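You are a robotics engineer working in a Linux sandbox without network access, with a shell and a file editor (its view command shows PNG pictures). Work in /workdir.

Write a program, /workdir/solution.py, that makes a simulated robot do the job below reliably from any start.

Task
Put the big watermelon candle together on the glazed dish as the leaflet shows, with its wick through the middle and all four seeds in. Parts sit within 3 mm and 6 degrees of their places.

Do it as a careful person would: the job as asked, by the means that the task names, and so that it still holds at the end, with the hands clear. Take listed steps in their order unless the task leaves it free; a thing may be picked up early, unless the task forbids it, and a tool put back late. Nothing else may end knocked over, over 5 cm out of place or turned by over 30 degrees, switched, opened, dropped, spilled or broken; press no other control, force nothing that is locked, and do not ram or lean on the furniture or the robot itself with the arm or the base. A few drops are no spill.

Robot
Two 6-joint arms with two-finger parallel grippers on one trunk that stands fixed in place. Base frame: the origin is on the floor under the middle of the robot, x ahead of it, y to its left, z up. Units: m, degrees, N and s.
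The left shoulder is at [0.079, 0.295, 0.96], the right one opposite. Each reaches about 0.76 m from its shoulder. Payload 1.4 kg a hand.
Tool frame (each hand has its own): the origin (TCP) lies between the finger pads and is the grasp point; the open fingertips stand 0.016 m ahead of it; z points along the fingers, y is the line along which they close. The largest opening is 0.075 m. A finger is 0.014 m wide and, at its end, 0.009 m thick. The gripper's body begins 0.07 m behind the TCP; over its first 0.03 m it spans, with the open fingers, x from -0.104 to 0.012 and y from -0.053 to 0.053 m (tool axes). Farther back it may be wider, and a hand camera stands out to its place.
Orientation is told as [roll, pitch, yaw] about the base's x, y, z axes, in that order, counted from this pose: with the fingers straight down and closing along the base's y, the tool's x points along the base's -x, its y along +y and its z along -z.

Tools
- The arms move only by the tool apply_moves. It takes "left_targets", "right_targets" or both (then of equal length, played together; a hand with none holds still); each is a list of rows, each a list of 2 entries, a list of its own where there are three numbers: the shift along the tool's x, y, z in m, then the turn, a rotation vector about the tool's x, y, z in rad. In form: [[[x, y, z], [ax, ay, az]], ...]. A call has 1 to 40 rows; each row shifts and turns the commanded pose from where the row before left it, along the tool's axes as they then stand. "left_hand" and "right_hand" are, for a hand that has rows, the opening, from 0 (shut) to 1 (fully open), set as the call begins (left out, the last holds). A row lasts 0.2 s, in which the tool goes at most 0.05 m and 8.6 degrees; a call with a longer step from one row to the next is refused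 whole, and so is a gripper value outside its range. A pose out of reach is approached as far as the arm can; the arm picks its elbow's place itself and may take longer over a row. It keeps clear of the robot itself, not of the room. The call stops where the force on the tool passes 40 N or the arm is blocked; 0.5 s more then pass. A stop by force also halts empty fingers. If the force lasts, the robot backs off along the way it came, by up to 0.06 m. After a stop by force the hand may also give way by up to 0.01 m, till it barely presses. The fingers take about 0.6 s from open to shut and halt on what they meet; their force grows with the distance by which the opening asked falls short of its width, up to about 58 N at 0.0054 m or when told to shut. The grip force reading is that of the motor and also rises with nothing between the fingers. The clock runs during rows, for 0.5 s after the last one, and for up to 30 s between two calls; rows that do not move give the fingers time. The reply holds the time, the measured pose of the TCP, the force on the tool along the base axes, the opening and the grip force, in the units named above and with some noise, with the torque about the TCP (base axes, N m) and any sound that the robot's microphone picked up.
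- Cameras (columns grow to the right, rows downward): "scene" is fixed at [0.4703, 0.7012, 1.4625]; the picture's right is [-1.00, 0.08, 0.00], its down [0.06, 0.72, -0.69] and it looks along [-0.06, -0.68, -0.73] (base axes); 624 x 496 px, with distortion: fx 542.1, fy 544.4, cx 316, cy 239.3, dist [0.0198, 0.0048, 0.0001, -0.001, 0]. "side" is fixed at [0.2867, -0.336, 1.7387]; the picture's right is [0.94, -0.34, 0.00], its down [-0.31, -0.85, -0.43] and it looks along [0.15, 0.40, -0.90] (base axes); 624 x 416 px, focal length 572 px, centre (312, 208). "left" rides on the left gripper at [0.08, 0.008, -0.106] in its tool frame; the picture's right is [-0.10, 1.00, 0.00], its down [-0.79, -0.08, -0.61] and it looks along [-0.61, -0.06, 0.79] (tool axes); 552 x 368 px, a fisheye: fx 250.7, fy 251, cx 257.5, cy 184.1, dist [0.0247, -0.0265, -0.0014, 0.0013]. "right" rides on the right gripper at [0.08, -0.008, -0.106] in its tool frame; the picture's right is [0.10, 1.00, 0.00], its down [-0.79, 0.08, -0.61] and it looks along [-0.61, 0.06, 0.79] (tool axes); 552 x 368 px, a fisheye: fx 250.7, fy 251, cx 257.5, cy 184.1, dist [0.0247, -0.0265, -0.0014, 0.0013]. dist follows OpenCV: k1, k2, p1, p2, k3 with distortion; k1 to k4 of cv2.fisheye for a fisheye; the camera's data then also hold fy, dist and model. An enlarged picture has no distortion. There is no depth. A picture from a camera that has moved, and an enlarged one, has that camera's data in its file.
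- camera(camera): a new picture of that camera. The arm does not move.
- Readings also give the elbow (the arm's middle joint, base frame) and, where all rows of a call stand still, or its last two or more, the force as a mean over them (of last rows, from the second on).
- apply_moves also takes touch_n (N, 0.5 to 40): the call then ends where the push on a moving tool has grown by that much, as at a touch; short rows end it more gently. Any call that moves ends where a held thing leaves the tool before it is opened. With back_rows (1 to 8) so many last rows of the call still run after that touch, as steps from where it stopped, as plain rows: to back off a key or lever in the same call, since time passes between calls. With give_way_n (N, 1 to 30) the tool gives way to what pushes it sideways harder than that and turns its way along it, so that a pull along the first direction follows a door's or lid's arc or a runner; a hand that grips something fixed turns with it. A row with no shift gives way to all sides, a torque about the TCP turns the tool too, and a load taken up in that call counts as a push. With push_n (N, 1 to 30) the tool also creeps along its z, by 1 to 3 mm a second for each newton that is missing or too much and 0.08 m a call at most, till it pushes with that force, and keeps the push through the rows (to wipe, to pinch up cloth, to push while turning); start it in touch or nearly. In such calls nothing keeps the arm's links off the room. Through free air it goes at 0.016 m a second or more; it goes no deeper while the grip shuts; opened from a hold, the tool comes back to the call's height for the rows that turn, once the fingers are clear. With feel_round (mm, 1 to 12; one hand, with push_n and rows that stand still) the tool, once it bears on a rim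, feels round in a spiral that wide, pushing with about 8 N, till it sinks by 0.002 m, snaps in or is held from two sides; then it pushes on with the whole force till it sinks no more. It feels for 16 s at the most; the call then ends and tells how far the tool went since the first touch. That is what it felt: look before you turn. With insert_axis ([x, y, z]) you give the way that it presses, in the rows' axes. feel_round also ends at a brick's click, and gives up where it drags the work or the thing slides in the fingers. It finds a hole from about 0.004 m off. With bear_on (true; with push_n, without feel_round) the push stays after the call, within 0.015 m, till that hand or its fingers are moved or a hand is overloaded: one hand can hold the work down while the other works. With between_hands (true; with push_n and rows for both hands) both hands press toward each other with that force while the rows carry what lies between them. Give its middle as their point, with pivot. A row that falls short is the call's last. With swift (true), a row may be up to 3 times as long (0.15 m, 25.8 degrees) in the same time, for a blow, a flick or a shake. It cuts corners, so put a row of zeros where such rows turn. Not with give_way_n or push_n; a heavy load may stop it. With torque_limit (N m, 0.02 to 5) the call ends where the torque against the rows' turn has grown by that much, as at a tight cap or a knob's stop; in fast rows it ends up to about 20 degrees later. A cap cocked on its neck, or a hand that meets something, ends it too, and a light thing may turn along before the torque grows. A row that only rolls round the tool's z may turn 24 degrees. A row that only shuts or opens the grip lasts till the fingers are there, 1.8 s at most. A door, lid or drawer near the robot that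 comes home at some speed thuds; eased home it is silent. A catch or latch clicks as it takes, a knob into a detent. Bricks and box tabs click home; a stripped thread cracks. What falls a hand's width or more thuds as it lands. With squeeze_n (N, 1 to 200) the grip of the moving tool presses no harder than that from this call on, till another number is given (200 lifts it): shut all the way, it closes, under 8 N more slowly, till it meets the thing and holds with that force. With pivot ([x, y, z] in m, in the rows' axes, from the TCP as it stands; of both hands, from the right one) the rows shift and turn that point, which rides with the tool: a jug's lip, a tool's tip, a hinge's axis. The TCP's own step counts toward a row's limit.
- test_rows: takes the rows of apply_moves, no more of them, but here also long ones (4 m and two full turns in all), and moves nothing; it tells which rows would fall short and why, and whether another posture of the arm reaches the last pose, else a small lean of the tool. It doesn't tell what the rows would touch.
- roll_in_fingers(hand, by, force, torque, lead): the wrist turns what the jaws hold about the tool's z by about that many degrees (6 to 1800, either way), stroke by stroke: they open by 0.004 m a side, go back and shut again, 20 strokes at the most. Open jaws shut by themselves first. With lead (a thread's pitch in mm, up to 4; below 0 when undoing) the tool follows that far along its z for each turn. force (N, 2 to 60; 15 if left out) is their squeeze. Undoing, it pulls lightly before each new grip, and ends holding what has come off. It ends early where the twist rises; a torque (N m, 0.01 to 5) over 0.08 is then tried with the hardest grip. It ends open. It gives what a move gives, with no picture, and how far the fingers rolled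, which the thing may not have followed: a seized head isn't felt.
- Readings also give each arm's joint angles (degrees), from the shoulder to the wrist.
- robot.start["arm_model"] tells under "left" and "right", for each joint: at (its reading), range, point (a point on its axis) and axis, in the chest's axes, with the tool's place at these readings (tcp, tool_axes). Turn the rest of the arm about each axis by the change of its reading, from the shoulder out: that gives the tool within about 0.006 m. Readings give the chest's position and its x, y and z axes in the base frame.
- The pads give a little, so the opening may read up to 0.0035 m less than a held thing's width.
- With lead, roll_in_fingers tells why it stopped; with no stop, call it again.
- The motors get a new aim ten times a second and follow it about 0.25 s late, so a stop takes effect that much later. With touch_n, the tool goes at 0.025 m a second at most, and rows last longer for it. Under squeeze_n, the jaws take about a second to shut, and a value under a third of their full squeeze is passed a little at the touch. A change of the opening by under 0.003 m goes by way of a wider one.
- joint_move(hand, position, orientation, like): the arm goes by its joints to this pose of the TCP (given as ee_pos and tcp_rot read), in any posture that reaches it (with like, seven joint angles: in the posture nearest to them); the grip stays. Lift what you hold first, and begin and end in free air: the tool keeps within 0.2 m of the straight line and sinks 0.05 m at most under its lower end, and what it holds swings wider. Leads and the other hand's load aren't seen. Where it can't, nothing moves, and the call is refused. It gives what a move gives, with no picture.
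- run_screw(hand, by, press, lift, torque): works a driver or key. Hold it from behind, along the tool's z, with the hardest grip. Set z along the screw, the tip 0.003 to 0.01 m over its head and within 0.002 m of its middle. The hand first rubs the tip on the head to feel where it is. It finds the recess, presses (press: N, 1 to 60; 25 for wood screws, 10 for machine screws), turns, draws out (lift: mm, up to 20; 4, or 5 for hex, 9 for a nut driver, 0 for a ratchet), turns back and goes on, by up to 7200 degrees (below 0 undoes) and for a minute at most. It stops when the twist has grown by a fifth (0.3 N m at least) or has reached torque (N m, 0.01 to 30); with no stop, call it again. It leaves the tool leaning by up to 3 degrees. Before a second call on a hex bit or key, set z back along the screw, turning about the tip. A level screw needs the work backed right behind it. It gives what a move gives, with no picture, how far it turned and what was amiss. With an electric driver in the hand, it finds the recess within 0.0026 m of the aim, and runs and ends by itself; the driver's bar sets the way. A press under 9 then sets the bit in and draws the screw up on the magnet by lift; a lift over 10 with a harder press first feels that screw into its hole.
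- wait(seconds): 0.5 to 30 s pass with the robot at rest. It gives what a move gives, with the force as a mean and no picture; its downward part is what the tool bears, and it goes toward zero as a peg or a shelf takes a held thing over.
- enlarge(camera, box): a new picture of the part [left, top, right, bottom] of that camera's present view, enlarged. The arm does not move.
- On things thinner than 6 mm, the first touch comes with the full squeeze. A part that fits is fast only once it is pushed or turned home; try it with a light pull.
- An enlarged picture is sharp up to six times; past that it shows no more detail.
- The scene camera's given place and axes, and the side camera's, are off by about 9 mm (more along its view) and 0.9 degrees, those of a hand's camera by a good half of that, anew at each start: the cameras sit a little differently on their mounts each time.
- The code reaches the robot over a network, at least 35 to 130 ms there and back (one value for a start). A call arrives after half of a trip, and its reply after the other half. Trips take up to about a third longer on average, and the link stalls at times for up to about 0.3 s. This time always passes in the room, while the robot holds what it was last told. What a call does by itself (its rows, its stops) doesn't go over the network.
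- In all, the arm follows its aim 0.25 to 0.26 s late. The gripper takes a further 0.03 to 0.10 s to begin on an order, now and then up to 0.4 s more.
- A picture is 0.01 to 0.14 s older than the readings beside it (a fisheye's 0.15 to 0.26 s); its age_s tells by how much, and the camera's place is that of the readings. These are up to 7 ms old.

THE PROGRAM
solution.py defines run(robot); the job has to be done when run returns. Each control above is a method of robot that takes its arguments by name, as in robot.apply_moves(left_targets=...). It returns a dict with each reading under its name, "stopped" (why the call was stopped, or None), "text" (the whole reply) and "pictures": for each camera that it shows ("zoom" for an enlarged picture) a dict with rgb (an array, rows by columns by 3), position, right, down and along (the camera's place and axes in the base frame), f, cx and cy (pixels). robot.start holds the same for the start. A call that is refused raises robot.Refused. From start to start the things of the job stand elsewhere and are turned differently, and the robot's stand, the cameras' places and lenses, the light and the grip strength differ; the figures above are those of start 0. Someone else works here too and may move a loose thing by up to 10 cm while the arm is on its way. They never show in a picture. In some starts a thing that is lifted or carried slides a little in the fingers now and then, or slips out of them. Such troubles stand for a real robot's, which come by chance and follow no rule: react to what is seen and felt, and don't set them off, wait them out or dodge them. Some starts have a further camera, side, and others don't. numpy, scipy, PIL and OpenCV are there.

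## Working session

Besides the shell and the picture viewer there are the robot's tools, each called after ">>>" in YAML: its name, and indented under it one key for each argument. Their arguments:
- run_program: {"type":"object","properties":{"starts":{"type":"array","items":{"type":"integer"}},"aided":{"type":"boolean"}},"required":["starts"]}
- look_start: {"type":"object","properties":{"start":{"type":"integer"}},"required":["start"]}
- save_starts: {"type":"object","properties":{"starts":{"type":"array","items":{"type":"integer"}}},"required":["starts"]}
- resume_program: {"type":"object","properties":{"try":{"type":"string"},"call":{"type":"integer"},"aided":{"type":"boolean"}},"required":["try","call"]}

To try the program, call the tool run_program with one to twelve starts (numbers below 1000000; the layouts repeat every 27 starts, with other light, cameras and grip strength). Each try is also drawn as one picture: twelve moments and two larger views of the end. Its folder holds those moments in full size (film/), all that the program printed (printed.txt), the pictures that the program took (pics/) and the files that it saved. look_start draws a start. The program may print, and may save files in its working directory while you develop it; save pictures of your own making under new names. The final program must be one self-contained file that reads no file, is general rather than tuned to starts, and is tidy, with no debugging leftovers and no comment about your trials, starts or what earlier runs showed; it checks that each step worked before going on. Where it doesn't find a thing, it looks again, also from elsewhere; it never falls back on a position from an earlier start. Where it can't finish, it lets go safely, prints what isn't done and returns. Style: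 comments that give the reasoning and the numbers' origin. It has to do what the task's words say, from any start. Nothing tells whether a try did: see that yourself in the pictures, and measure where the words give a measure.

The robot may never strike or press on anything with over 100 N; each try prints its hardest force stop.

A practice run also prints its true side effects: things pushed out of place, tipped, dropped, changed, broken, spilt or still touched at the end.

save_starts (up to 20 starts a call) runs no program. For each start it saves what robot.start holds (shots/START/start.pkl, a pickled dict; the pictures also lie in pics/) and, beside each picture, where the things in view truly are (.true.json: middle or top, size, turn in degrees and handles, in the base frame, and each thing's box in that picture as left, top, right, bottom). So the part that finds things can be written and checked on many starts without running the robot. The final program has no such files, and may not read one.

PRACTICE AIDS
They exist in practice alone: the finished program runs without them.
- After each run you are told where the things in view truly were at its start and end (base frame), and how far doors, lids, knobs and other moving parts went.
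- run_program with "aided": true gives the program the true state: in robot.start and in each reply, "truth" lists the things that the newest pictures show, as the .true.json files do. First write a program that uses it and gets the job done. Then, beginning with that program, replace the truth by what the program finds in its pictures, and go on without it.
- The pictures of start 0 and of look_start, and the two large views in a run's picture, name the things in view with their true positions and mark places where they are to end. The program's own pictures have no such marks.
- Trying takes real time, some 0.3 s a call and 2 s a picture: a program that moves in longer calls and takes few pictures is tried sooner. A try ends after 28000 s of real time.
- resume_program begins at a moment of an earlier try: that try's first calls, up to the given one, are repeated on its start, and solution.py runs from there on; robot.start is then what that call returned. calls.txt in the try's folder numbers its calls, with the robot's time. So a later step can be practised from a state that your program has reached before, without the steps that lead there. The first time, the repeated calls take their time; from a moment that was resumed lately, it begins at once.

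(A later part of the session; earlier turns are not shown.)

```bash
cd /workdir; cat src/f_planner.py
```

```text
# ---------------------------------------------------------------------------------------------
# Choosing holds and ways
# ---------------------------------------------------------------------------------------------

HEADINGS = np.arange(24) * 15 * DEG
PITCH_STEP, STEEPEST = 7.5 * DEG, 56 * DEG
FINGER_ROOM = 8 * MM  # between each open finger and the part
LET_GO = 4 * MM       # how far each finger opens to let go
# Nearer than this to the stand that carries the arms, or to what is on it, rows fall short.
STAND_FRONT, STAND_TOP, TRUNK_FRONT = 0.17, 0.875, 0.12
PROPPED = 65 * DEG    # a part that is tilted less has not fallen all the way onto its side
HOVER = 12 * MM       # how far the fingertips stay over a part while the camera checks it


def standing_at(place, turn, shape):
    """The pose with this attitude in which the shape rests with its middle over the place."""
    pose = turn.copy()
    pose[:3, 3] = place - carry(turn, shape.middle) + turn[:3, 3]
    return raised(pose, place[2] - carry(pose, shape.solid)[:, 2].min())


def is_parked(arm):
    return length(gap(arm.tool, PARKING[arm.hand])[:3]) < 0.06


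# A way to hold a part. The grip is the tool's pose in the part's frame; the style is the same for
# grips that differ only in their heading. Only an exact hold can take a part into the candle.
Hold = collections.namedtuple("Hold", "arm grip width opening style exact cost")


class Planner:
    """Weighs moves in the room as it stands, leaving out the part that is to be moved."""

    DETOUR = 5.0  # what putting a part down on the way costs, in the units of strain()

    def __init__(self, room, arms, part=None):
        self.room, self.arms, self.part = room, arms, part
        self.posts = room.posts(but=part)
        self.known = {}

    def clearance(self, arm, tool, opening, load=None):
        """The least distance of the gripper, and the points of its load, from anything."""
        middles, radii = gripper_balls(opening)
        if load is not None:
            middles, radii = np.vstack([middles, load]), np.append(radii, np.zeros(len(load)))
        points = carry(tool, middles)
        other = carry(PARKING["left" if arm.hand == "right" else "right"], [-0.02, 0, -0.1])
        free = np.minimum(self.room.clearance(points, self.posts), length(points - other) - 0.15)
        q = arm.calibration.joints(tool) if tool[0, 3] < 0.4 else None
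        if q is not None:  # the robot keeps clear of itself by the pose that it reads
            x, _, z = carry(tool_at(arm.hand, q), middles).T
            off_robot = np.minimum(beyond(x - STAND_FRONT, z - STAND_TOP), x - TRUNK_FRONT)
            free = np.minimum(free, off_robot)
        return (free - radii).min()

    @staticmethod
    def joint_strain(arm, tool):
        """Grows toward the joints' limits and a straight elbow, where leads find no room."""
        q = arm.calibration.joints(tool)
        if q is None:
            return math.inf
        margins = np.minimum(q - JOINT_LOW, JOINT_HIGH - q) / DEG - [0, 0, 12, 0, 0, 0]
        if margins.min() < 4:
            return math.inf
        return np.sum((np.maximum(0, [12, 12, 29, 12, 12, 12] - margins) / [6, 6, 9, 6, 6, 6]) ** 2)

    def strain(self, arm, tool, opening, rise):
        """The cost of coming down by the rise to this pose; 1 is a small drawback."""
        key = (arm.hand, round(opening, 3), round(rise, 2), (np.round(tool, 4) + 0.0).tobytes())
            cost = self.joint_strain(arm, tool)
            if cost < math.inf:
                cost = max(cost, self.joint_strain(arm, raised(tool, rise + 0.005)))
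            if cost < math.inf:
                # The pose itself may be tight by design; a little higher it should not be.
                tight, above = (self.clearance(arm, raised(tool, up), opening)
                                for up in (0, 5 * MM))
                lean = math.pi - tilt_of(tool)
                cost += ((max(0, 5 * MM - above) / (2 * MM)) ** 2 + (lean / (28 * DEG)) ** 2
                         if tight > -0.3 * MM and lean < 65 * DEG else math.inf)
                # What has failed once is better tried in another way.
                cost += sum(3 * math.exp(-np.sum((gap(tool, other) / spread_of(50, 80, 20)) ** 2))
                            for other in arm.mishaps)
            self.known[key] = cost

    # Holds

    @staticmethod
    def grip(heading, pitch, point, tip_height, lean=0.0):
        """The tool's pose in a part's frame with the pads on the line up from the point."""
        tool = tool_turn(heading, pitch)
        # The fingertips lean toward the part's axis.
        tool = nudged(tool, np.append(np.zeros(3), lean * np.cross(UP, unit(point))))
        # The middle of the pad's area on the part moves to its back edge as the tool leans.
        tool[:3, 3] = point - carry(tool, [3 * MM * math.sin(pitch), 0, 12.5 * MM])
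        return raised(tool, tip_height - lowest_tip(tool))

    def _grips(self, shape, pose, only_exact):
        """Grips across the part's axis, each with its width, style and cost (0 if it is exact)."""
        upright, least_lean = is_upright(pose), -1.0
        if upright:
            headings = HEADINGS - (bearing(pose[:, 0]) if shape.is_round else 0)
            depths = {shape.depth: 0.0}  # each with its cost
            if shape is SEED and pose[2, 3] < BOARD_TOP - 4 * MM:
                depths[5 * MM] = 1.0  # beside the board, it stands out over that by only 7 mm
        else:  # the fingers close along the one level line across the axis
            level = np.cross(UP, pose[:3, 2]) @ pose[:3, :3]
            headings = bearing(level) + np.array([-90, 90]) * DEG
            if shape in BIG and tilt_of(pose) < PROPPED:  # or along any, if it is only propped up
                headings = headings[0] + HEADINGS[::2]
            depths = {depth: 1.0 for depth in np.arange(1, 4) * shape.depth
                      if depth < 0.65 * shape.height}
            if shape is SEED and abs(pose[2, 0]) < 0.55:
                # On its flank, its tip is a millimetre high. The fingertips' lower corners have to
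                # be near its middle while the upper ones leave its foot free, which takes a steep
                # lean. Beside the board, the fingers' backs would then lie on the board's edge.
                depths, least_lean = {13 * MM: 4.0} if pose[2, 3] > BOARD_TOP else {}, 42 * DEG
        for heading, (depth, cost) in itertools.product(headings, depths.items()):
            if upright and shape is SEED and abs(math.sin(heading)) > 0.1:
                # Off its flats it can be held lengthwise. The farther the two corners that the
                # pads meet are from lying opposite each other, the likelier it is to shoot out.
                askew = math.asin(abs(math.sin(heading))) / DEG
                cost = np.interp(askew, [15, 30, 45, 60, 75, 90], [1, 10, 12, 8, 3, 1])
            for notch in shape.notches if not (cost and only_exact) else ():
                turn = tool_turn(heading, notch * PITCH_STEP)
                if least_lean < math.pi - tilt_of(pose @ turn) < STEEPEST:
                    for side, (point, width) in enumerate(shape.grips(turn[:3, 1])):
                        yield (self.grip(heading, notch * PITCH_STEP, point, shape.height - depth,
                                         shape.lean), width, (notch, side), cost)

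    def _rough_grips(self, shape, pose):
        """Grips at the middle of a fallen part from any side, only to bring it nearer."""
        solid, middle, askews = carry(pose, shape.solid), carry(pose, shape.middle), HEADINGS
        if shape is PITH:
            solid, askews = carry(pose, PITH.FOOT), (0, math.pi)
            middle = solid.mean(0)
        for askew, notch in itertools.product(askews, range(8)):
            tool = tool_turn(bearing(pose[:, 2]) + askew, notch * PITCH_STEP)
            closing, across = tool[:3, 1], solid @ tool[:3, 1]
            if shape is not WICK and np.ptp(across) < MAX_OPENING - 12 * MM:
                # As the hand leans, the fingertips come to bear with their back corners.
                corner = [TIP_HALF_WIDTH * math.sin(2 * notch * PITCH_STEP), 0, FINGER_TIP]
                aside = (across.max() + across.min()) / 2 - middle @ closing
                tool[:3, 3] = middle + closing * aside - carry(tool, corner) - 6 * MM * UP
                # A squeeze askew turns the part. A seed is held best by its parallel ends.
                cost = 3 + 12 * abs(math.sin(2 * askew))
                cost += 3 * (shape is SEED) * math.cos(askew) ** 2
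                yield inverse(pose) @ tool, np.ptp(across), None, cost

    def holds(self, shape, pose, only_exact=False, along=None):
        """The holds that can be taken of a shape at this pose, the best first.

        If a way is given, those are preferred whose fingers close along it.
        """
        grips = list(self._grips(shape, pose, only_exact))
        if not is_upright(pose):
            grips += self._rough_grips(shape, pose)
        top, holds = carry(pose, shape.solid)[:, 2].max(), []
        for grip, width, style, cost in grips:
            tool, exact = pose @ grip, cost == 0
            if shape is SEED and exact:  # at 5 degrees the camera sees best how it is held
                cost += ((style[0] * PITCH_STEP - 5 * DEG) / (15 * DEG)) ** 2
            if along is not None:
                cost += 20 * (1 - (tool[:3, 1] @ along) ** 2)
            if not is_upright(pose):
                # Low things are taken with the fingertips on the ground. A lying seed always is,
                # as its tip is only a millimetre high.
                lift = 0.5 * MM - self.room.over_ground(tool)
                if lift > 8 * MM:
                    continue
                if lift > 0 or shape is SEED:
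                    tool, cost = raised(tool, lift), cost + abs(lift) / (3 * MM)
            for arm in self.arms:
                # What lies beside the board may leave the fingers less room.
                for room in (FINGER_ROOM, 4.5 * MM)[:1 + int(pose[2, 3] < BOARD_TOP - 2 * MM)]:
                    opening = min(MAX_OPENING, width + 2 * room)
                    strain = self.strain(arm, tool, opening, top + HOVER - lowest_tip(tool))
                    if strain < math.inf:
                        holds.append(Hold(arm, inverse(pose) @ tool, width, opening, style, exact,
                                          cost + strain + (room < FINGER_ROOM)))
        holds.sort(key=lambda hold: hold.cost)
        if shape.is_round and tilt_of(pose) < (PROPPED if shape in BIG else 15 * DEG):
            # Here the headings differ in little but their cost.
            seen = collections.Counter()
            holds = [hold for hold in holds if not seen.update([(hold.arm, hold.style)])
                     and seen[hold.arm, hold.style] <= 2]
        return holds

    def widened(self, hold):
        """The hold with the fingers farther open, if there is room and a touch fells the part."""
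        tool = self.part.pose @ hold.grip
        opening = hold.opening + 8 * MM * (self.part.shape in (SEED, WICK))
        narrow, wide = (self.strain(hold.arm, tool, each, HOVER)
                        for each in (hold.opening, opening))
        return hold._replace(opening=opening) if wide < narrow + 0.1 else hold

    # Transfers

    def _best(self, holds, ends, rise, weight=1.0, limit=math.inf):
        """The cheapest (cost, hold, end) of the holds and the (pose, cost) ends."""
        best = (limit, None, None)
        for hold, (end, cost) in itertools.product(holds, ends):
            cost += hold.cost
            if cost < best[0]:
                opening = hold.width + 2 * LET_GO
                cost += weight * self.strain(hold.arm, end @ hold.grip, opening, rise)
                if cost < best[0]:
                    best = (cost, hold, end)
        return best

    def finish(self, pose, goals, rise):
        """Straight into the candle, where strain counts double as it needs the finest aim."""
        holds = self.holds(self.part.shape, pose, only_exact=True) if is_upright(pose) else []
        return self._best(holds, goals(pose), rise, 2.0)

    def _turned(self, place, attitude):
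        return [standing_at(place, spin("z", turn) @ attitude, self.part.shape)
                for turn in HEADINGS]

    @staticmethod
    def _tilted(pose, tilt):
        """The pose's attitude, tipped in its own upright plane till it has the tilt."""
        axis = unit(np.cross(UP, pose[:3, 2]))
        return nudged(pose, np.append(np.zeros(3), axis * (tilt - tilt_of(pose))))

    def _standing(self, pose):
        """The attitude in which the part is stood up from this pose.

        So near the ground as a seed is, the hand has room to turn by only 82 degrees; the seed
        rights itself from 19.
        """
        return self._tilted(pose, 8 * DEG * (self.part.shape is SEED and not is_upright(pose)))

    def _erect(self, pose, place):
        holds = [hold for hold in self.holds(self.part.shape, pose) if hold.style]
        ends = [(end, 0) for end in self._turned(place, self._standing(pose))]
        return self._best(holds, ends, HOVER)

    def transfer(self, goals, rise):
        """The next move of the part: the hold, the pose to take it to, and if that is a goal.

        goals(pose) lists the (pose, cost) ends in the candle for the part at that pose, which are
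        come down to by the rise. A part that no single hold takes there, or only a poor one, or
        whose pose is in doubt, is first put down where it can be seen and taken better.
        """
        shape, pose = self.part.shape, self.part.pose
        cost, hold, end = self.finish(pose, (lambda _: []) if self.part.doubted else goals, rise)
        if cost < self.DETOUR + 3:
            return hold, end, True
        holds, places, ends = self.holds(shape, pose), self.room.free_places(self.part), []
        for place in places:
            # A part that has fallen is not held as well, so it is not carried far.
            onward, way = None, 15 * length(place - self.part.middle) * (not is_upright(pose))
            for stop in self._turned(place, self._standing(pose)):
                if onward is None or not shape.is_round:
                    onward = self.finish(stop, goals, rise)[0]
                # Where the candle is not reached from there either, a further stop will follow.
                further = 30 + 20 * length(place - self.room.board)
                ends.append((stop, self.DETOUR + way + min(onward, further)))
        detour = self._best([each for each in holds if each.style], ends, HOVER, limit=cost)
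        if detour[1] is None and hold is None and not is_upright(pose):
            # It can't be stood up from where it is: lay it down where and how it can be.
            lying = self._tilted(pose, shape.lying_tilt(pose))
            ends = [(stop, self._erect(stop, place)[0] + 15 * length(place - self.part.middle))
                    for place in places[::2] for stop in self._turned(place, lying)[::2]]
            detour = self._best(holds, ends, HOVER)
        if detour[1] is not None:
            return detour[1], detour[2], False
        if hold is None:
            self.part.checked = False  # perhaps it lies otherwise than it seemed to
            raise Trouble(f"there is no way to take the {shape.name}")
        return hold, end, True

    def aside(self, arm):
        """Where the part in the arm's fingers is best put down, as it is or standing."""
        shape, pose = self.part.shape, arm.tool @ arm.in_hand
        hold = Hold(arm, inverse(arm.in_hand), arm.opening, arm.opening, None, False, 0.0)
        attitudes = [(self._standing(pose), 0), (self._tilted(pose, shape.lying_tilt(pose)), 20)]
        ends = [(end, cost) for place in self.room.free_places(self.part)
                for attitude, cost in attitudes for end in self._turned(place, attitude)]
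        end = self._best([hold], ends, HOVER)[2]
        if end is None:
            raise Trouble(f"there is no place to put the {shape.name} down")
        return end

    # Ways

    def viewpoints(self, point, distance, count, tried):
        """Arms and poses that look at a point from different sides, the easiest first.

        With the point on the tool's axis, the camera sees it clear of the fingers. Places near
        to the cameras' poses that were tried already count as harder.
        """
        options = []
        leans = [(0, 0), (15, 0)] + list(itertools.product((30, 45, 60), (0, 90, -90)))
        for arm, heading, (pitch, roll) in itertools.product(self.arms, HEADINGS[::2], leans):
            tool = (shift(*point) @ tool_turn(heading, pitch * DEG) @ spin("z", roll * DEG)
                    @ shift(z=-distance))
            # A steep view sees behind things; a hand that has to lean gets it by rolling over.
            eye = (tool @ arm.calibration.mount)[:3, 3]
            slant = math.acos(unit(eye - point)[2])
            cost = (self.strain(arm, tool, MAX_OPENING, 0) + (slant / (30 * DEG)) ** 2
                    + 4 * length(gap(arm.tool, tool) * [1, 1, 1, 0.1, 0.1, 0.1]) + is_parked(arm)
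                    + 4 * any(length(eye - camera[:3, 3]) < 0.08 for camera in tried))
            if cost < math.inf and self.clearance(arm, tool, MAX_OPENING) > 0.015:
                options.append((cost, arm, tool, eye))
        eyes = []
        for _, arm, tool, eye in sorted(options, key=lambda option: option[0]):
            if len(eyes) < count and all(length(eye - other) > 0.08 for other in eyes):
                eyes.append(eye)
                yield arm, tool

    @staticmethod
    def _via(arm, tool, height, pull):
        """Joints for about this pose at a height, drawn toward the shoulder as far as is needed."""
        inward = unit((arm_root(arm.hand) - tool[:3, 3]) * [1, 1, 0])
        tool = raised(tool, max(0, height - tool[2, 3]))
        for more in np.arange(0, 0.2, 0.005):
            q = arm.calibration.joints(shift(*inward * (pull + more)) @ tool)
            if q is not None and q[2] > ELBOW_KINK + 25 * DEG:  # a straighter arm follows poorly
                return np.clip(q, JOINT_LOW + 4 * DEG, JOINT_HIGH - 4 * DEG)
        return None

    def route(self, arm, goal, opening):
        """Joint angles to pass on the lowest way to the goal that keeps 2 cm from everything.

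        Low, because a part that slips out of the fingers should not fall far.
        """
        load = None
        if arm.held:
            solid = arm.held.shape.solid
            load = carry(arm.in_hand, solid[::6 if len(solid) > 50 else 1])

        def room_along(start, end):
            shares = np.linspace(0, 1, 2 + int(np.abs(end - start).max() / (2 * DEG)))
            return min(self.clearance(arm, arm.calibration.tool(start + share * (end - start)),
                                      opening, load) for share in shares)

        def exits(q, height):
            """Where to rise to from an end of the way, coming hardly nearer to anything."""
            least = min(room_along(q, q), 0.01) - 4 * MM
            tool = arm.calibration.tool(q)
            vias = [self._via(arm, tool, height, pull) for pull in (0, 0.04, -0.04, 0.09)]
            vias.append(self._via(arm, shift(y=0.04) @ tool, height, 0))  # away from the wall
            return [via for via in vias if via is not None and room_along(via, via) > 0.02
                    and room_along(q, via) > least]

        start, end = arm.links, arm.joints(goal)
        if room_along(start, end) > (3 * MM if np.abs(end - start).max() < 3 * DEG else 0.025):
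            return [end]
        for height in np.arange(min(arm.tool[2, 3], goal[2, 3]) + 0.015, 1.06, 0.015):
            for vias in itertools.product(exits(start, height)[:2], exits(end, height)[:2]):
                if room_along(*vias) > 0.02:
                    return [q for q, near in zip(vias, (start, end))
                            if np.abs(q - near).max() > 0.5 * DEG] + [end]
        arm.mishaps.append(goal)
        raise Trouble(f"there is no free way for the {arm.hand} arm")
```

```bash
cd /workdir; cat src/i_hands.py; cat src/c_shapes.py
```

```text
# ---------------------------------------------------------------------------------------------
# Taking and putting
# ---------------------------------------------------------------------------------------------

PADS = shift(z=12.5 * MM)  # where the pads bear on a part
SQUEEZE = {RIND: 25, PITH: 25, WICK: 10, HEART: 25, SEED: 30}
SLOW_SQUEEZE = 6  # under 8 N, the fingers shut slowly
# How far off its aim a part may land, in mm. The heart's funnel will centre the wick.
LANDING = {RIND: 0.9, PITH: 0.9, WICK: 2.0, HEART: 0.9}


class Hands:
    def __init__(self, room, arms, eyes):
        self.room, self.arms, self.eyes = room, arms, eyes

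    def go(self, arm, goal):
        """Takes an arm to a pose in free air; the other arm first gets out of its way."""
        for other in self.arms:
            if other is not arm:
                self.park(other)
        self._travel(arm, goal)

    def park(self, arm):
        if not is_parked(arm):
            self._travel(arm, PARKING[arm.hand])

    def _travel(self, arm, goal):
        for q in Planner(self.room, self.arms, arm.held).route(arm, goal, arm.opening):
            arm.glide(q)

    def look(self, arm):
        """A wide picture. It renews the calibration here, and shows if anything has been moved."""
        picture = arm.look()
        self.eyes.take_bearings(arm, picture, arm.links)
        self.eyes.follow_dish(picture)
        for part in self.room.parts[1:]:
            if part.base is None and not part.lost and self.eyes.is_gone(part, picture):
                part.lost = True
        return picture

    def views(self, point, distance, count, *tried):
        """Brings a hand's camera to look at the point from one side after another."""
        for arm, tool in Planner(self.room, self.arms).viewpoints(point, distance, count, tried):
            if arm.opening < MAX_OPENING - 5 * MM:
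                arm.open_to(MAX_OPENING)
            self.go(arm, tool)
            yield arm

    # Taking

    def _refit(self, part, picture, spread, reach, enough=0.55):
        """Measures again a part that is at rest."""
        fit = self.eyes.fit_again(part, picture, spread, reach)
        if fit.support < enough:
            part.checked = False
            raise Trouble(f"the {part.shape.name} is not where it was seen")
        return fit

    def _close_in(self, part, hold):
        """Brings the open fingers round a part, aiming by pictures from over it and from there."""
        arm, eyes = hold.arm, self.eyes
        grounded = self.room.over_ground(part.pose @ hold.grip) < 2 * MM

        def aim():
            tool = part.pose @ hold.grip
            return raised(tool, grounded * (1 * MM - self.room.over_ground(tool)))

        rise, strain = part.top + HOVER - lowest_tip(aim()), Planner.joint_strain(arm, aim())
        self.go(arm, raised(aim(), rise))
        self.look(arm)
        for other in self.room.parts:
            if other.lost:
                raise Trouble(f"the {other.shape.name} is no longer where it was")
        # From so low a hand, the board may hide too much of the part to measure it better.
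        in_view = eyes.share_in_view(part, arm.camera) > 0.45 and not part.astray
        if in_view:
            fit = self._refit(part, arm.zoom(part.solid, 8 * MM), eyes.at_rest(part, 4), 5 * MM)
            part.pose = fit.pose
        if (Planner(self.room, self.arms, part).clearance(arm, aim(), hold.opening) < -1.5 * MM
                or Planner.joint_strain(arm, aim()) > strain + 5):
            part.checked = in_view and fit.support > 0.8  # good enough to choose another hold by
            raise Trouble(f"the hold does not suit the {part.shape.name} as it is now seen")
        arm.settle(raised(aim(), rise), TIPS, within(3, 8, 3))
        arm.settle(aim(), TIPS, within(2.2, 3 if grounded else 1.5, 2.5))
        if in_view:
            doubt = fit.covariance + np.diag(spread_of(0.6, 0.3, 0.2) ** 2)  # as the hand has moved
            # In the hand's shadow, fewer of its edges show.
            part.pose = self._refit(part, arm.zoom(part.solid, 6 * MM), doubt, 2.5 * MM, 0.4).pose
            arm.settle(aim(), TIPS, within(2.7, 3 if grounded else 1.8, 3))
        if grounded:
            arm.sink_till_borne(0.8 * DEG, 2)

    def take(self, part, hold):
        arm, hold = hold.arm, Planner(self.room, self.arms, part).widened(hold)
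        arm.take_aim()
        arm.open_to(hold.opening)
        part.checked = False  # should the grip fail, it is looked at anew
        self._close_in(part, hold)
        if part.astray:  # the fingers may meet it any way round, or not at all
            hold, part.astray = hold._replace(exact=False, width=SEED.height), False
        least = hold.width  # of which the pads give up to 3.5 mm
        if part.shape is SEED and not hold.exact:
            # It is a wedge: fast fingers would make it shoot out, and slow ones may turn it.
            arm.open_to(0, SLOW_SQUEEZE)
            least = SEED.NARROWEST
        arm.open_to(0, SQUEEZE[part.shape])
        if not max(0.4 * MM, least - 4.5 * MM) < arm.opening < 1.1 * hold.width + 2.5 * MM:
            raise Trouble(f"the fingers shut to {arm.opening / MM:.1f} mm on the {part.shape.name}")
        # The pads centre and square the part; along them it stays as it was seen.
        off = gap(PADS, inverse(arm.tool) @ part.pose @ hold.grip @ PADS) * [1, 0, 1, 0, 1, 0]
        arm.held, arm.in_hand = part, nudged(PADS, off) @ inverse(hold.grip @ PADS)
        arm.empty_below = max(0.3 * MM, 0.4 * arm.opening)
        # Straight up till it is out of whatever it stood in.
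        around = [other.top for other in self.room.round_about(part, DISH, RIND, PITH, WICK, HEART)]
        part.base = None
        arm.rise(max(0.02, max(around, default=0) + 0.01 - part.solid[:, 2].min()))
        if hold.exact:
            picture = arm.zoom(carry(arm.tool @ arm.in_hand, part.shape.solid), 8 * MM)
            self._check_held(arm, picture, jolted=True)

    def _check_held(self, arm, picture, jolted):
        """Measures how the part lies in the fingers, in which it may slide and swing."""
        part = arm.held
        part.pose = arm.tool @ arm.in_hand
        if part.shape is SEED:
            part.pose = shift(*self._seed_slide(part, picture, jolted)) @ part.pose
        else:
            part.pose = self._fit_held(arm, picture)
        arm.in_hand = inverse(arm.tool) @ part.pose

    def _seed_slide(self, seed, picture, jolted):
        """The grip or a touch may shift a seed by a millimetre; else it can only slide down."""
        if jolted and self.eyes.is_askew(seed, picture):
            raise Trouble("the seed has turned in the fingers")
        seen = self.eyes.seed_shift(seed, picture)
        if seen is None:
            return np.zeros(3)
        if length(seen) > (1.5 if jolted else 0.8) * MM and seen[2] < 0:
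            return -UP * length(seen) / max(0.4, -unit(seen)[2])
        if length(seen) > 2.5 * MM:
            raise Trouble("the seed sits askew in the fingers")
        return seen * jolted

    def _fit_held(self, arm, picture):
        part = arm.held
        # It slides along the pads and swings about them, a rim also across them. The wick's
        # little disc tells its distance too poorly to show a slide.
        pads = arm.tool @ PADS
        slide = 0.1 * MM if part.shape is WICK else 1.5 * MM
        spread = covariance_along(pads, [slide, 0.5 * MM, slide, 2.5 * DEG, 3 * DEG, 1.5 * DEG])
        lever = np.eye(6)
        lever[:3, 3:] = np.cross(np.eye(3), part.pose[:3, 3] - pads[:3, 3]).T
        spread = lever @ spread @ lever.T
        fit = self.eyes.fit(part, [picture], spread, 4 * MM)
        if fit.support < 0.7:  # it may have slid much farther than it usually does
            wide = self.eyes.fit(part, [picture], 16 * spread, 10 * MM)
            fit = wide if wide.support > max(0.65, fit.support + 0.05) else fit
        if fit.support < 0.4:
            raise Trouble(f"the {part.shape.name} is not in the fingers as it was")
        return fit.pose

    # Putting

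    def _line_up(self, arm, end, height, base, seat, jolted):
        """Holds the part over its seat on the base; gives where one picture shows that to be."""
        part, foot = arm.held, arm.in_hand[:3, 3]
        arm.settle(raised(end, height) @ inverse(arm.in_hand), foot, within(2.5, 3, 2.5))
        part.pose = arm.tool @ arm.in_hand
        picture = arm.zoom(np.vstack([part.solid, base.solid]), 3 * MM)
        self._check_held(arm, picture, jolted)
        end = self._refit(base, picture, self.eyes.at_rest(base, 3), 4 * MM).pose @ seat
        if part.shape is not SEED:
            arm.settle(raised(end, height) @ inverse(arm.in_hand), foot, within(1.2, 3, 2))
        return end

    @staticmethod
    def _swing_in(arm, end):
        """Sets a seed well into its pocket, to drop the rest; gives how far over the end it is.

        The pocket has less play than the joints scatter. So the seed is first brought, by as
        many steps as it takes, onto the arc along which the shoulder alone will swing it in.
        """
        def height():
            return gap(end, arm.tool @ arm.in_hand)[2]

        # The arc is slanted. It crosses the pocket's axis where the chamfers end, 1.7 mm down,
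        # and is begun 4 mm over the heart.
        q = arm.joints(raised(end, 4.8 * MM) @ inverse(arm.in_hand))
        way = jacobian(lambda q: arm.calibration.tool(q) @ arm.in_hand, q)[:3, 1]
        arm.settle(arm.calibration.tool(q + 5.7 * MM / way[2] * SHOULDER), arm.in_hand[:3, 3],
                   within(0.55, 2.2, 2.5, way), tries=16)
        for _ in range(2):
            if height() > 3.3 * MM:
                arm.sink(max(arm.RUN_UP, (2.0 * MM - height()) / way[2]))
        return height()

    @staticmethod
    def _lower(arm, end, allowed):
        """Lowers the part till it bears; gives how far over the end it then is.

        The forces read are too rough to feel so light a touch. But the joints are soft: when the
        part bears, the hand stays behind its command. The last two millimetres are left to the
        shoulder alone, as other joints would go on after the touch and drag the part.
        """
        def miss(turn=0.0):
            return gap(end, arm.calibration.tool(arm.links + turn * SHOULDER) @ arm.in_hand)[:3]

        def reaches(goal):
            arm.step(goal, arm.in_hand[:3, 3], within(0.5, 1.5, 1.5), free=False)
            return gap(goal, arm.tool)[2] < 6 * MM

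        goal = end @ inverse(arm.in_hand)
        for height in np.array([40, 12]) * MM:
            if miss()[2] > height + 8 * MM and not reaches(raised(goal, height)):
                return miss()[2]
        for tries_left in (3, 2, 1, 0):
            if not reaches(arm.calibration.tool(arm.joints(goal) - 0.3 * DEG * SHOULDER)):
                return miss()[2]
            way = miss(DEG) - miss()
            landing = miss() - way * miss()[2] / way[2]
            if not tries_left or length(landing) < allowed * (1.6 - 0.2 * tries_left):
                break
            reaches(raised(goal, 10 * MM))  # the joints scatter, so another go may land better
        arm.sink_till_borne(1.1 * DEG, 4)
        return miss()[2]

    def put(self, arm, end, rise, base):
        """Puts the part into the candle, coming down by the rise."""
        part, seat = arm.held, inverse(base.pose) @ end
        self.go(arm, raised(end, rise) @ inverse(arm.in_hand))
        slid = 0.0
        for along in (0, 0.7, -0.7):  # a picture leaves a seed's place along the pads so far open
            end = self._line_up(arm, end, rise, base, seat, jolted=along != 0)
            if part.shape is SEED:
                short = self._swing_in(arm, raised(end, slid) @ shift(x=along * MM))
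                # If it seems to bear over the heart's top, it has slid down in the fingers.
                slid = np.clip(slid + short - (HEART.height - SEED.seat), slid, 2 * MM)
            else:
                short = self._lower(arm, end, LANDING[part.shape] * MM)
            # Whatever a part can catch on is 5 mm or more over its seat; the wick may have slid.
            if short < (12 if part.shape is WICK else 3.7) * MM:
                part.base = base
                self.let_go(arm, base.pose @ seat)
                return
            arm.rise(rise - gap(end, arm.tool @ arm.in_hand)[2])
        raise Trouble(f"the {part.shape.name} stops {short / MM:.0f} mm short of its place")

    def centre(self, heart):
        """Shuts the fingers round the dish's axis, which slides the heart there, and lets go.

        The pith and the rind are drawn along as far as they are off by more than their play.
        """
        off = gap(self.room.dish.pose, heart.pose)[:3] * [1, 1, 0]
        centred = shift(*-off) @ heart.pose
        holds = Planner(self.room, self.arms, heart).holds(HEART, centred, True, unit(off))
        if not holds:
            raise Trouble("the fingers have no room round the heart")
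        arm, tool = holds[0].arm, centred @ holds[0].grip
        top = max(part.top for part in self.room.parts if part.base)
        rise = top + HOVER - lowest_tip(tool)
        arm.take_aim()
        arm.open_to(holds[0].opening)
        self.go(arm, raised(tool, rise))
        picture = arm.zoom(np.vstack([heart.solid, self.room.dish.solid]), 3 * MM)
        if not self.eyes.seated_fit(heart, picture):
            raise Trouble("the heart is not where it was seen")
        tool = arm.camera @ inverse(picture.pose) @ tool  # the dish has shown where the hand is
        arm.settle(raised(tool, rise), TIPS, within(3, 8, 3))
        arm.settle(tool, TIPS, within(0.7, 1.5, 2))
        arm.open_to(0, SQUEEZE[HEART] / 2)
        self.room.move(heart, centred)
        self.withdraw(arm, top)

    def put_down(self, arm, end):
        self.go(arm, raised(end, HOVER) @ inverse(arm.in_hand))
        arm.settle(raised(end, HOVER) @ inverse(arm.in_hand), arm.in_hand[:3, 3], within(4, 4, 2.5))
        self._lower(arm, end, 5 * MM)
        self.let_go(arm, end)

    def let_go(self, arm, pose):
        part, arm.held = arm.held, None
        part.pose, part.checked = pose, False
        self.withdraw(arm, part.top)

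    def withdraw(self, arm, top):
        """Opens the fingers a little, and rises till they are over the height."""
        arm.open_to(arm.opening + 2 * LET_GO + 1 * MM)
        for _ in range(3):
            if lowest_tip(arm.tool) < top + HOVER / 2:
                arm.rise(top + HOVER - lowest_tip(arm.tool))


# ---------------------------------------------------------------------------------------------
# Shapes. Sizes were measured on enlarged pictures; tables are in millimetres.
# ---------------------------------------------------------------------------------------------

TABLE_TOP, BOARD_TOP = 0.730, 0.739
# The following are counted from the middle of the board's top; the board is square to the robot.
BOARD_HALF = np.array([0.155, 0.350])
DISH_ON_BOARD = np.array([-0.050, 0.0, 0.0])
RACK_SOLID = box((-0.066, -0.034), (-0.307, -0.127), (0.0, 0.005))
RACK_HOLES = box((-0.050,), (-0.150, -0.195, -0.240, -0.285), (0.0,))  # tips toward the robot
TABLE_NEAR, TABLE_RIGHT, TABLE_LEFT = -0.183, -0.610, 0.415  # a wall stands at the right end
LEAFLET_FOOT, LEAFLET_HALF, LEAFLET_SLOPE = 0.195, 0.28, 60 * DEG  # the half includes its play
LEAFLET_LIP = 0.010  # its face would meet the table so far before the wood is seen to end

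# One finger's outline as the hand's camera sees it (tool axes, y from the pad outward): down its
# back to the tip, across the tip, and up the front edge of the pad.
FINGER_LINE = np.array([[5.9, 19.9, -40.1], [6.0, 8.2, -12.5], [5.8, 7.6, -9.9], [5.7, 3.0, 15.8],
                        [6.2, 1.9, 16.0], [5.3, 0, 16.1], [-6.2, 0, 15.9], [-29.7, 0, -15.2]]) * MM
# Cuts through a finger from the tip up: z, its front and back x, and its thickness.
FINGER_CUTS = np.array([[16.1, -6.2, 6.1, 3.0], [-11, -26.5, 6.1, 7.8], [-35, -54, 6.3, 18.4],
                        [-52, -102, 6.4, 26], [-66, -102, 6.5, 32]]) * MM
# What a finger touches things with is bulkier: a stack of blocks, as felt on a table's edge.
# For each, the z of its end, its front x and its thickness.
FINGER_BLOCKS = np.array([[16, -7, 9], [4, -32, 11], [-14, -54, 19], [-35, -62, 26],
                          [-48, -102, 32]]) * MM
FINGER_TIP, TIP_HALF_WIDTH = 16 * MM, 7 * MM
TIPS = (0, 0, FINGER_TIP)
GRIPPER_BODY = box((-0.104, 0.012), (-0.053, 0.053), (-0.100, -0.070))


def lowest_tip(tool):
    return carry(tool, box((-TIP_HALF_WIDTH, TIP_HALF_WIDTH), (0,), (FINGER_TIP,)))[:, 2].min()


def finger_edges(eye):
    """The edges of the fully open fingers."""
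    edges = []
    for side in (1, -1):
        line = (FINGER_LINE + [0, MAX_OPENING / 2, 0]) * [1, side, 1]
        inside = np.array([0.006, side * MAX_OPENING / 2, -0.02])
        edges.append(Edge(line[:6], inside - [0, side * 2 * MM, 0], "dark", 0.7 * MM, False))
        edges.append(Edge(line[5:], inside + [0, side * 10 * MM, 0], "dark", 1.5 * MM, False))
    return edges


def gripper_solids(opening):
    """Convex pieces of the gripper that stand in the camera's view."""
    cuts = [box((front, back), (opening / 2, opening / 2 + thick), (z,))
            for z, front, back, thick in FINGER_CUTS]
    return [GRIPPER_BODY] + [np.vstack(cuts[i:i + 2]) * [1, side, 1]
                             for i in range(len(cuts) - 1) for side in (1, -1)]


def finger_balls():
    """Balls along the ends of a finger's blocks: x, y from the pad, z and the radius.

    On the two blocks that come close to things they are mere points, to keep the corners.
    """
    balls = []
    for (end, front, thickness), radius in zip(FINGER_BLOCKS, np.array([0, 0, 4, 6, 8]) * MM):
        first, last = front + radius, TIP_HALF_WIDTH - radius
        count = 2 + int((last - first) / (7.5 * MM + 2 * radius))
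        balls += [(x, y, end - radius, radius) for y in (radius, thickness - radius)
                  for x in np.linspace(first, last, count)]
    return np.array(balls)


FINGER_BALLS = finger_balls()
# The gripper's body, its camera and the wrist.
HAND_BALLS = np.array([(x, y, -86, 25) for x in (-88, -60, -32, -4) for y in (-38, 0, 38)] + [
    (87, 0, -118, 28), (40, 0, -115, 25), (-44, 0, -130, 48), (-44, 0, -185, 55)]) * MM


def gripper_balls(opening):
    """The middles and radii of balls that cover the hand."""
    finger = FINGER_BALLS + [0, opening / 2, 0, 0]
    balls = np.vstack([finger, finger * [1, -1, 1, 1], HAND_BALLS])
    return balls[:, :3], balls[:, 3]


def lathe(profile):
    return np.vstack([circle(radius * MM, height * MM) for height, radius in profile])


def ring(radius, height, material, spacing=2.5 * MM):
    return Edge(circle(radius * MM, height * MM), [0, 0, height * MM], material, spacing)


class Shape:
    """A part's form in its own frame, whose origin is the middle of its underside.

    The fingertips reach 'depth' under its top: a little less than it will stand out of the
    candle, so that they stay clear when it goes in. 'seat' is the height of its underside in
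    the part that it goes on.
    """

    is_round = True
    lean = 0.0
    fallen = ()               # the attitudes in which it can lie on its side
    notches = range(-20, 21)  # the pitches to its axis at which it can be held, in PITCH_STEPs

    def __init__(self, name, material, solid, depth=0.0, seat=0.0):
        self.name, self.material, self.solid = name, material, solid
        self.depth, self.seat = depth * MM, seat * MM
        self.height, self.radius = solid[:, 2].max(), length(solid[:, :2]).max()
        self.middle = np.array([0, 0, self.height / 2])

    def edges(self, eye):
        return [outline(self.solid, eye, self.material, self.radius / 14)]

    def grips(self, closing):
        """Where fingers that close along this way across the axis hold it, and how wide it is."""
        return [(np.zeros(3), 2 * self.radius)]

    def lying_tilt(self, pose):
        """The tilt at which it is laid down after it was found fallen at the pose."""
        return tilt_of(pose)

    def looks_alike(self, pose, other):
        """Whether its outline is the same at two poses, up to the cameras' errors."""
        here, there = carry(pose, self.solid), carry(other, self.solid)
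        step = there.mean(0) - here.mean(0)
        farthest = length(here[:, None] + step - there).min(1).max()
        return length(step) < 5 * MM and farthest < 0.3 * self.radius


class Shell(Shape):
    """A bowl too wide for the gripper, so it is held by the rim.

    Where the wall slopes inside, the bowl droops till that side lies nearly flat on the pad. So
    the fingers lean as much from the start.
    """

    notches = range(8)  # beyond these, the inner finger's step or its back would meet the rim

    def __init__(self, name, material, profile, hollow, lean, depth, seat):
        super().__init__(name, material, lathe(profile), depth, seat)
        self.hollow = hollow * MM  # the inner radius where the fingertip bears on the wall
        self.lean = lean * DEG

    def grips(self, closing):
        return [(side * closing * (self.radius + self.hollow) / 2, self.radius - self.hollow)
                for side in (1, -1)]


class Pith(Shell):
    fallen = (spin("y", 72.6 * DEG),)  # on its cone
    FOOT = lathe([(0, 25.3), (18, 31)])  # as much of it as fits between the fingers

    def edges(self, eye):
        """Its flank is nearly as grey as the board, so the edges of its rim are used as well."""
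        if eye[2] < self.height + 0.01:
            return super().edges(eye)
        near_rim = ring(35.5, 48, "pale")
        near_rim.only(np.sum(near_rim.outward * unit(eye - near_rim.points), 1) > 0.2)
        return super().edges(eye) + [near_rim, ring(30.7, 48, "pale").around_hollow()]


def mirrored(half, height):
    """A closed outline from the corners on its +y side."""
    half = np.array([(x, y, height) for x, y in half])
    return np.vstack([half, half[::-1] * [1, -1, 1]]) * MM


class Heart(Shape):
    POCKET = mirrored([(9.7, 1.6), (19.7, 5.4), (23.8, 5.4), (27.0, 2.2)], 53.5)
    POCKET_RADIUS = 18.35 * MM
    fallen = (spin("y", 74.7 * DEG),)  # on its cone

    def pocket_edges(self):
        return [Edge(self.POCKET, self.POCKET.mean(0), "lit red", 1.5 * MM).around_hollow()
                .moved(spin("z", k * math.pi / 2)) for k in range(4)]


class Wick(Shape):
    STICK, DISC = 1.25 * MM, 9 * MM  # radii

    def edges(self, eye):
        stick = outline(lathe([(8, 1.25), (68, 1.25)]), eye, "pale", 2 * MM)
        return [ring(8.8, 0.6, "pale", 1.2 * MM), stick.only(stick.points[:, 2] > 0.012)]

    def grips(self, closing):
        return [(np.zeros(3), 2 * self.STICK)]

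    def lying_tilt(self, pose):
        return math.pi / 2 + math.asin((self.DISC - self.STICK) / self.height)


class Seed(Shape):
    """A drop-shaped prism; x points to its tip, and it has two parallel flats behind its middle."""

    is_round = False
    FLATS = np.array([-2.8 * MM, 0, 0])
    NARROWEST = 7.5 * MM  # from a long flank across
    # On a long flank, a flat, a bevel, its end or its blunt tip, by the bearings of these faces.
    fallen = tuple(spin("y", 90 * DEG) @ spin("z", -face * DEG) for face in (69.4, 90, 135, 180, 0))

    def edges(self, eye):
        """Seen from its tip, the glossy flanks mirror the ground: only its cap and tip are dark."""
        view = unit(eye - self.middle)
        pieces = [self.solid]
        if view[0] > 0.2 and 0.36 * view[0] + 0.93 * abs(view[1]) < 0.33:  # along a flank's normal
            pieces = [self.solid[self.solid[:, 2] > 14 * MM], self.solid[self.solid[:, 0] > 6 * MM]]
        return [outline(points, eye, "dark", 0.5 * MM) for points in pieces]

    def grips(self, closing):
        across = self.solid @ closing
        middle = closing * (across.max() + across.min()) / 2
        return [(self.FLATS if abs(closing[1]) > 0.95 else middle, np.ptp(across))]


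SEED_FLANK = np.array([(7.0, 0.56), (-1.6, 3.95), (-5.05, 3.95), (-7.3, 1.6)])
SEED_FACE = 0.78 * SEED_FLANK  # inside the chamfer

DISH = Shape("dish", "teal", lathe([(1, 60), (19.5, 78), (21, 75)]))
RIND = Shell("rind", "green", [(0, 28.2), (4, 31.5), (8, 35.4), (13, 38.4), (18, 40.7), (24, 43),
                               (30, 44), (36, 45), (43, 45), (44, 44)], 35.8, 12, 7, 9.5)
PITH = Pith("pith", "pale", [(0, 25.3), (35.7, 36.5), (47, 36.5), (48, 35.7)], 30.4, 0, 8, 7.0)
WICK = Wick("wick", "pale", lathe([(0, 9), (0.6, 9), (68, 1.25)]), 14, 6.0)
HEART = Heart("heart", "red", lathe([(0, 19.2), (34, 28.5), (52.6, 28.5), (53.5, 27.7)]), 9.5, 6.5)
SEED = Seed("seed", "dark", np.vstack([
    mirrored(SEED_FACE, 0), mirrored(SEED_FLANK, 1.4), mirrored(SEED_FLANK, 14.6),
    mirrored(SEED_FACE, 16)]), 9.5, 47.0)
BIG = (RIND, HEART, PITH)  # the easiest to spot first


def leaflet_edges(eye):
    """Where the table's wood ends at the leaflet's foot."""
    return [Edge([[0, -0.15, 0], [0, 0.15, 0]], [-1.0, 0, 0], "wood", 5 * MM, False)]


def board_edges(eye):
    """The landmarks for the calibration: the board's rim and the rack on it."""
    edges = []
    half = BOARD_HALF - 0.5 * MM  # the top edge is eased
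    for axis, side in itertools.product((0, 1), (1, -1)):
        ends = np.zeros((2, 3))
        ends[:, axis] = side * half[axis]
        ends[:, 1 - axis] = np.array([1, -1]) * (half[1 - axis] - 0.02)  # short of the corners
        edges.append(Edge(ends, np.zeros(3), "grey", 7 * MM, False))
    return edges + [outline(RACK_SOLID, eye, "wood", 8 * MM)]
```

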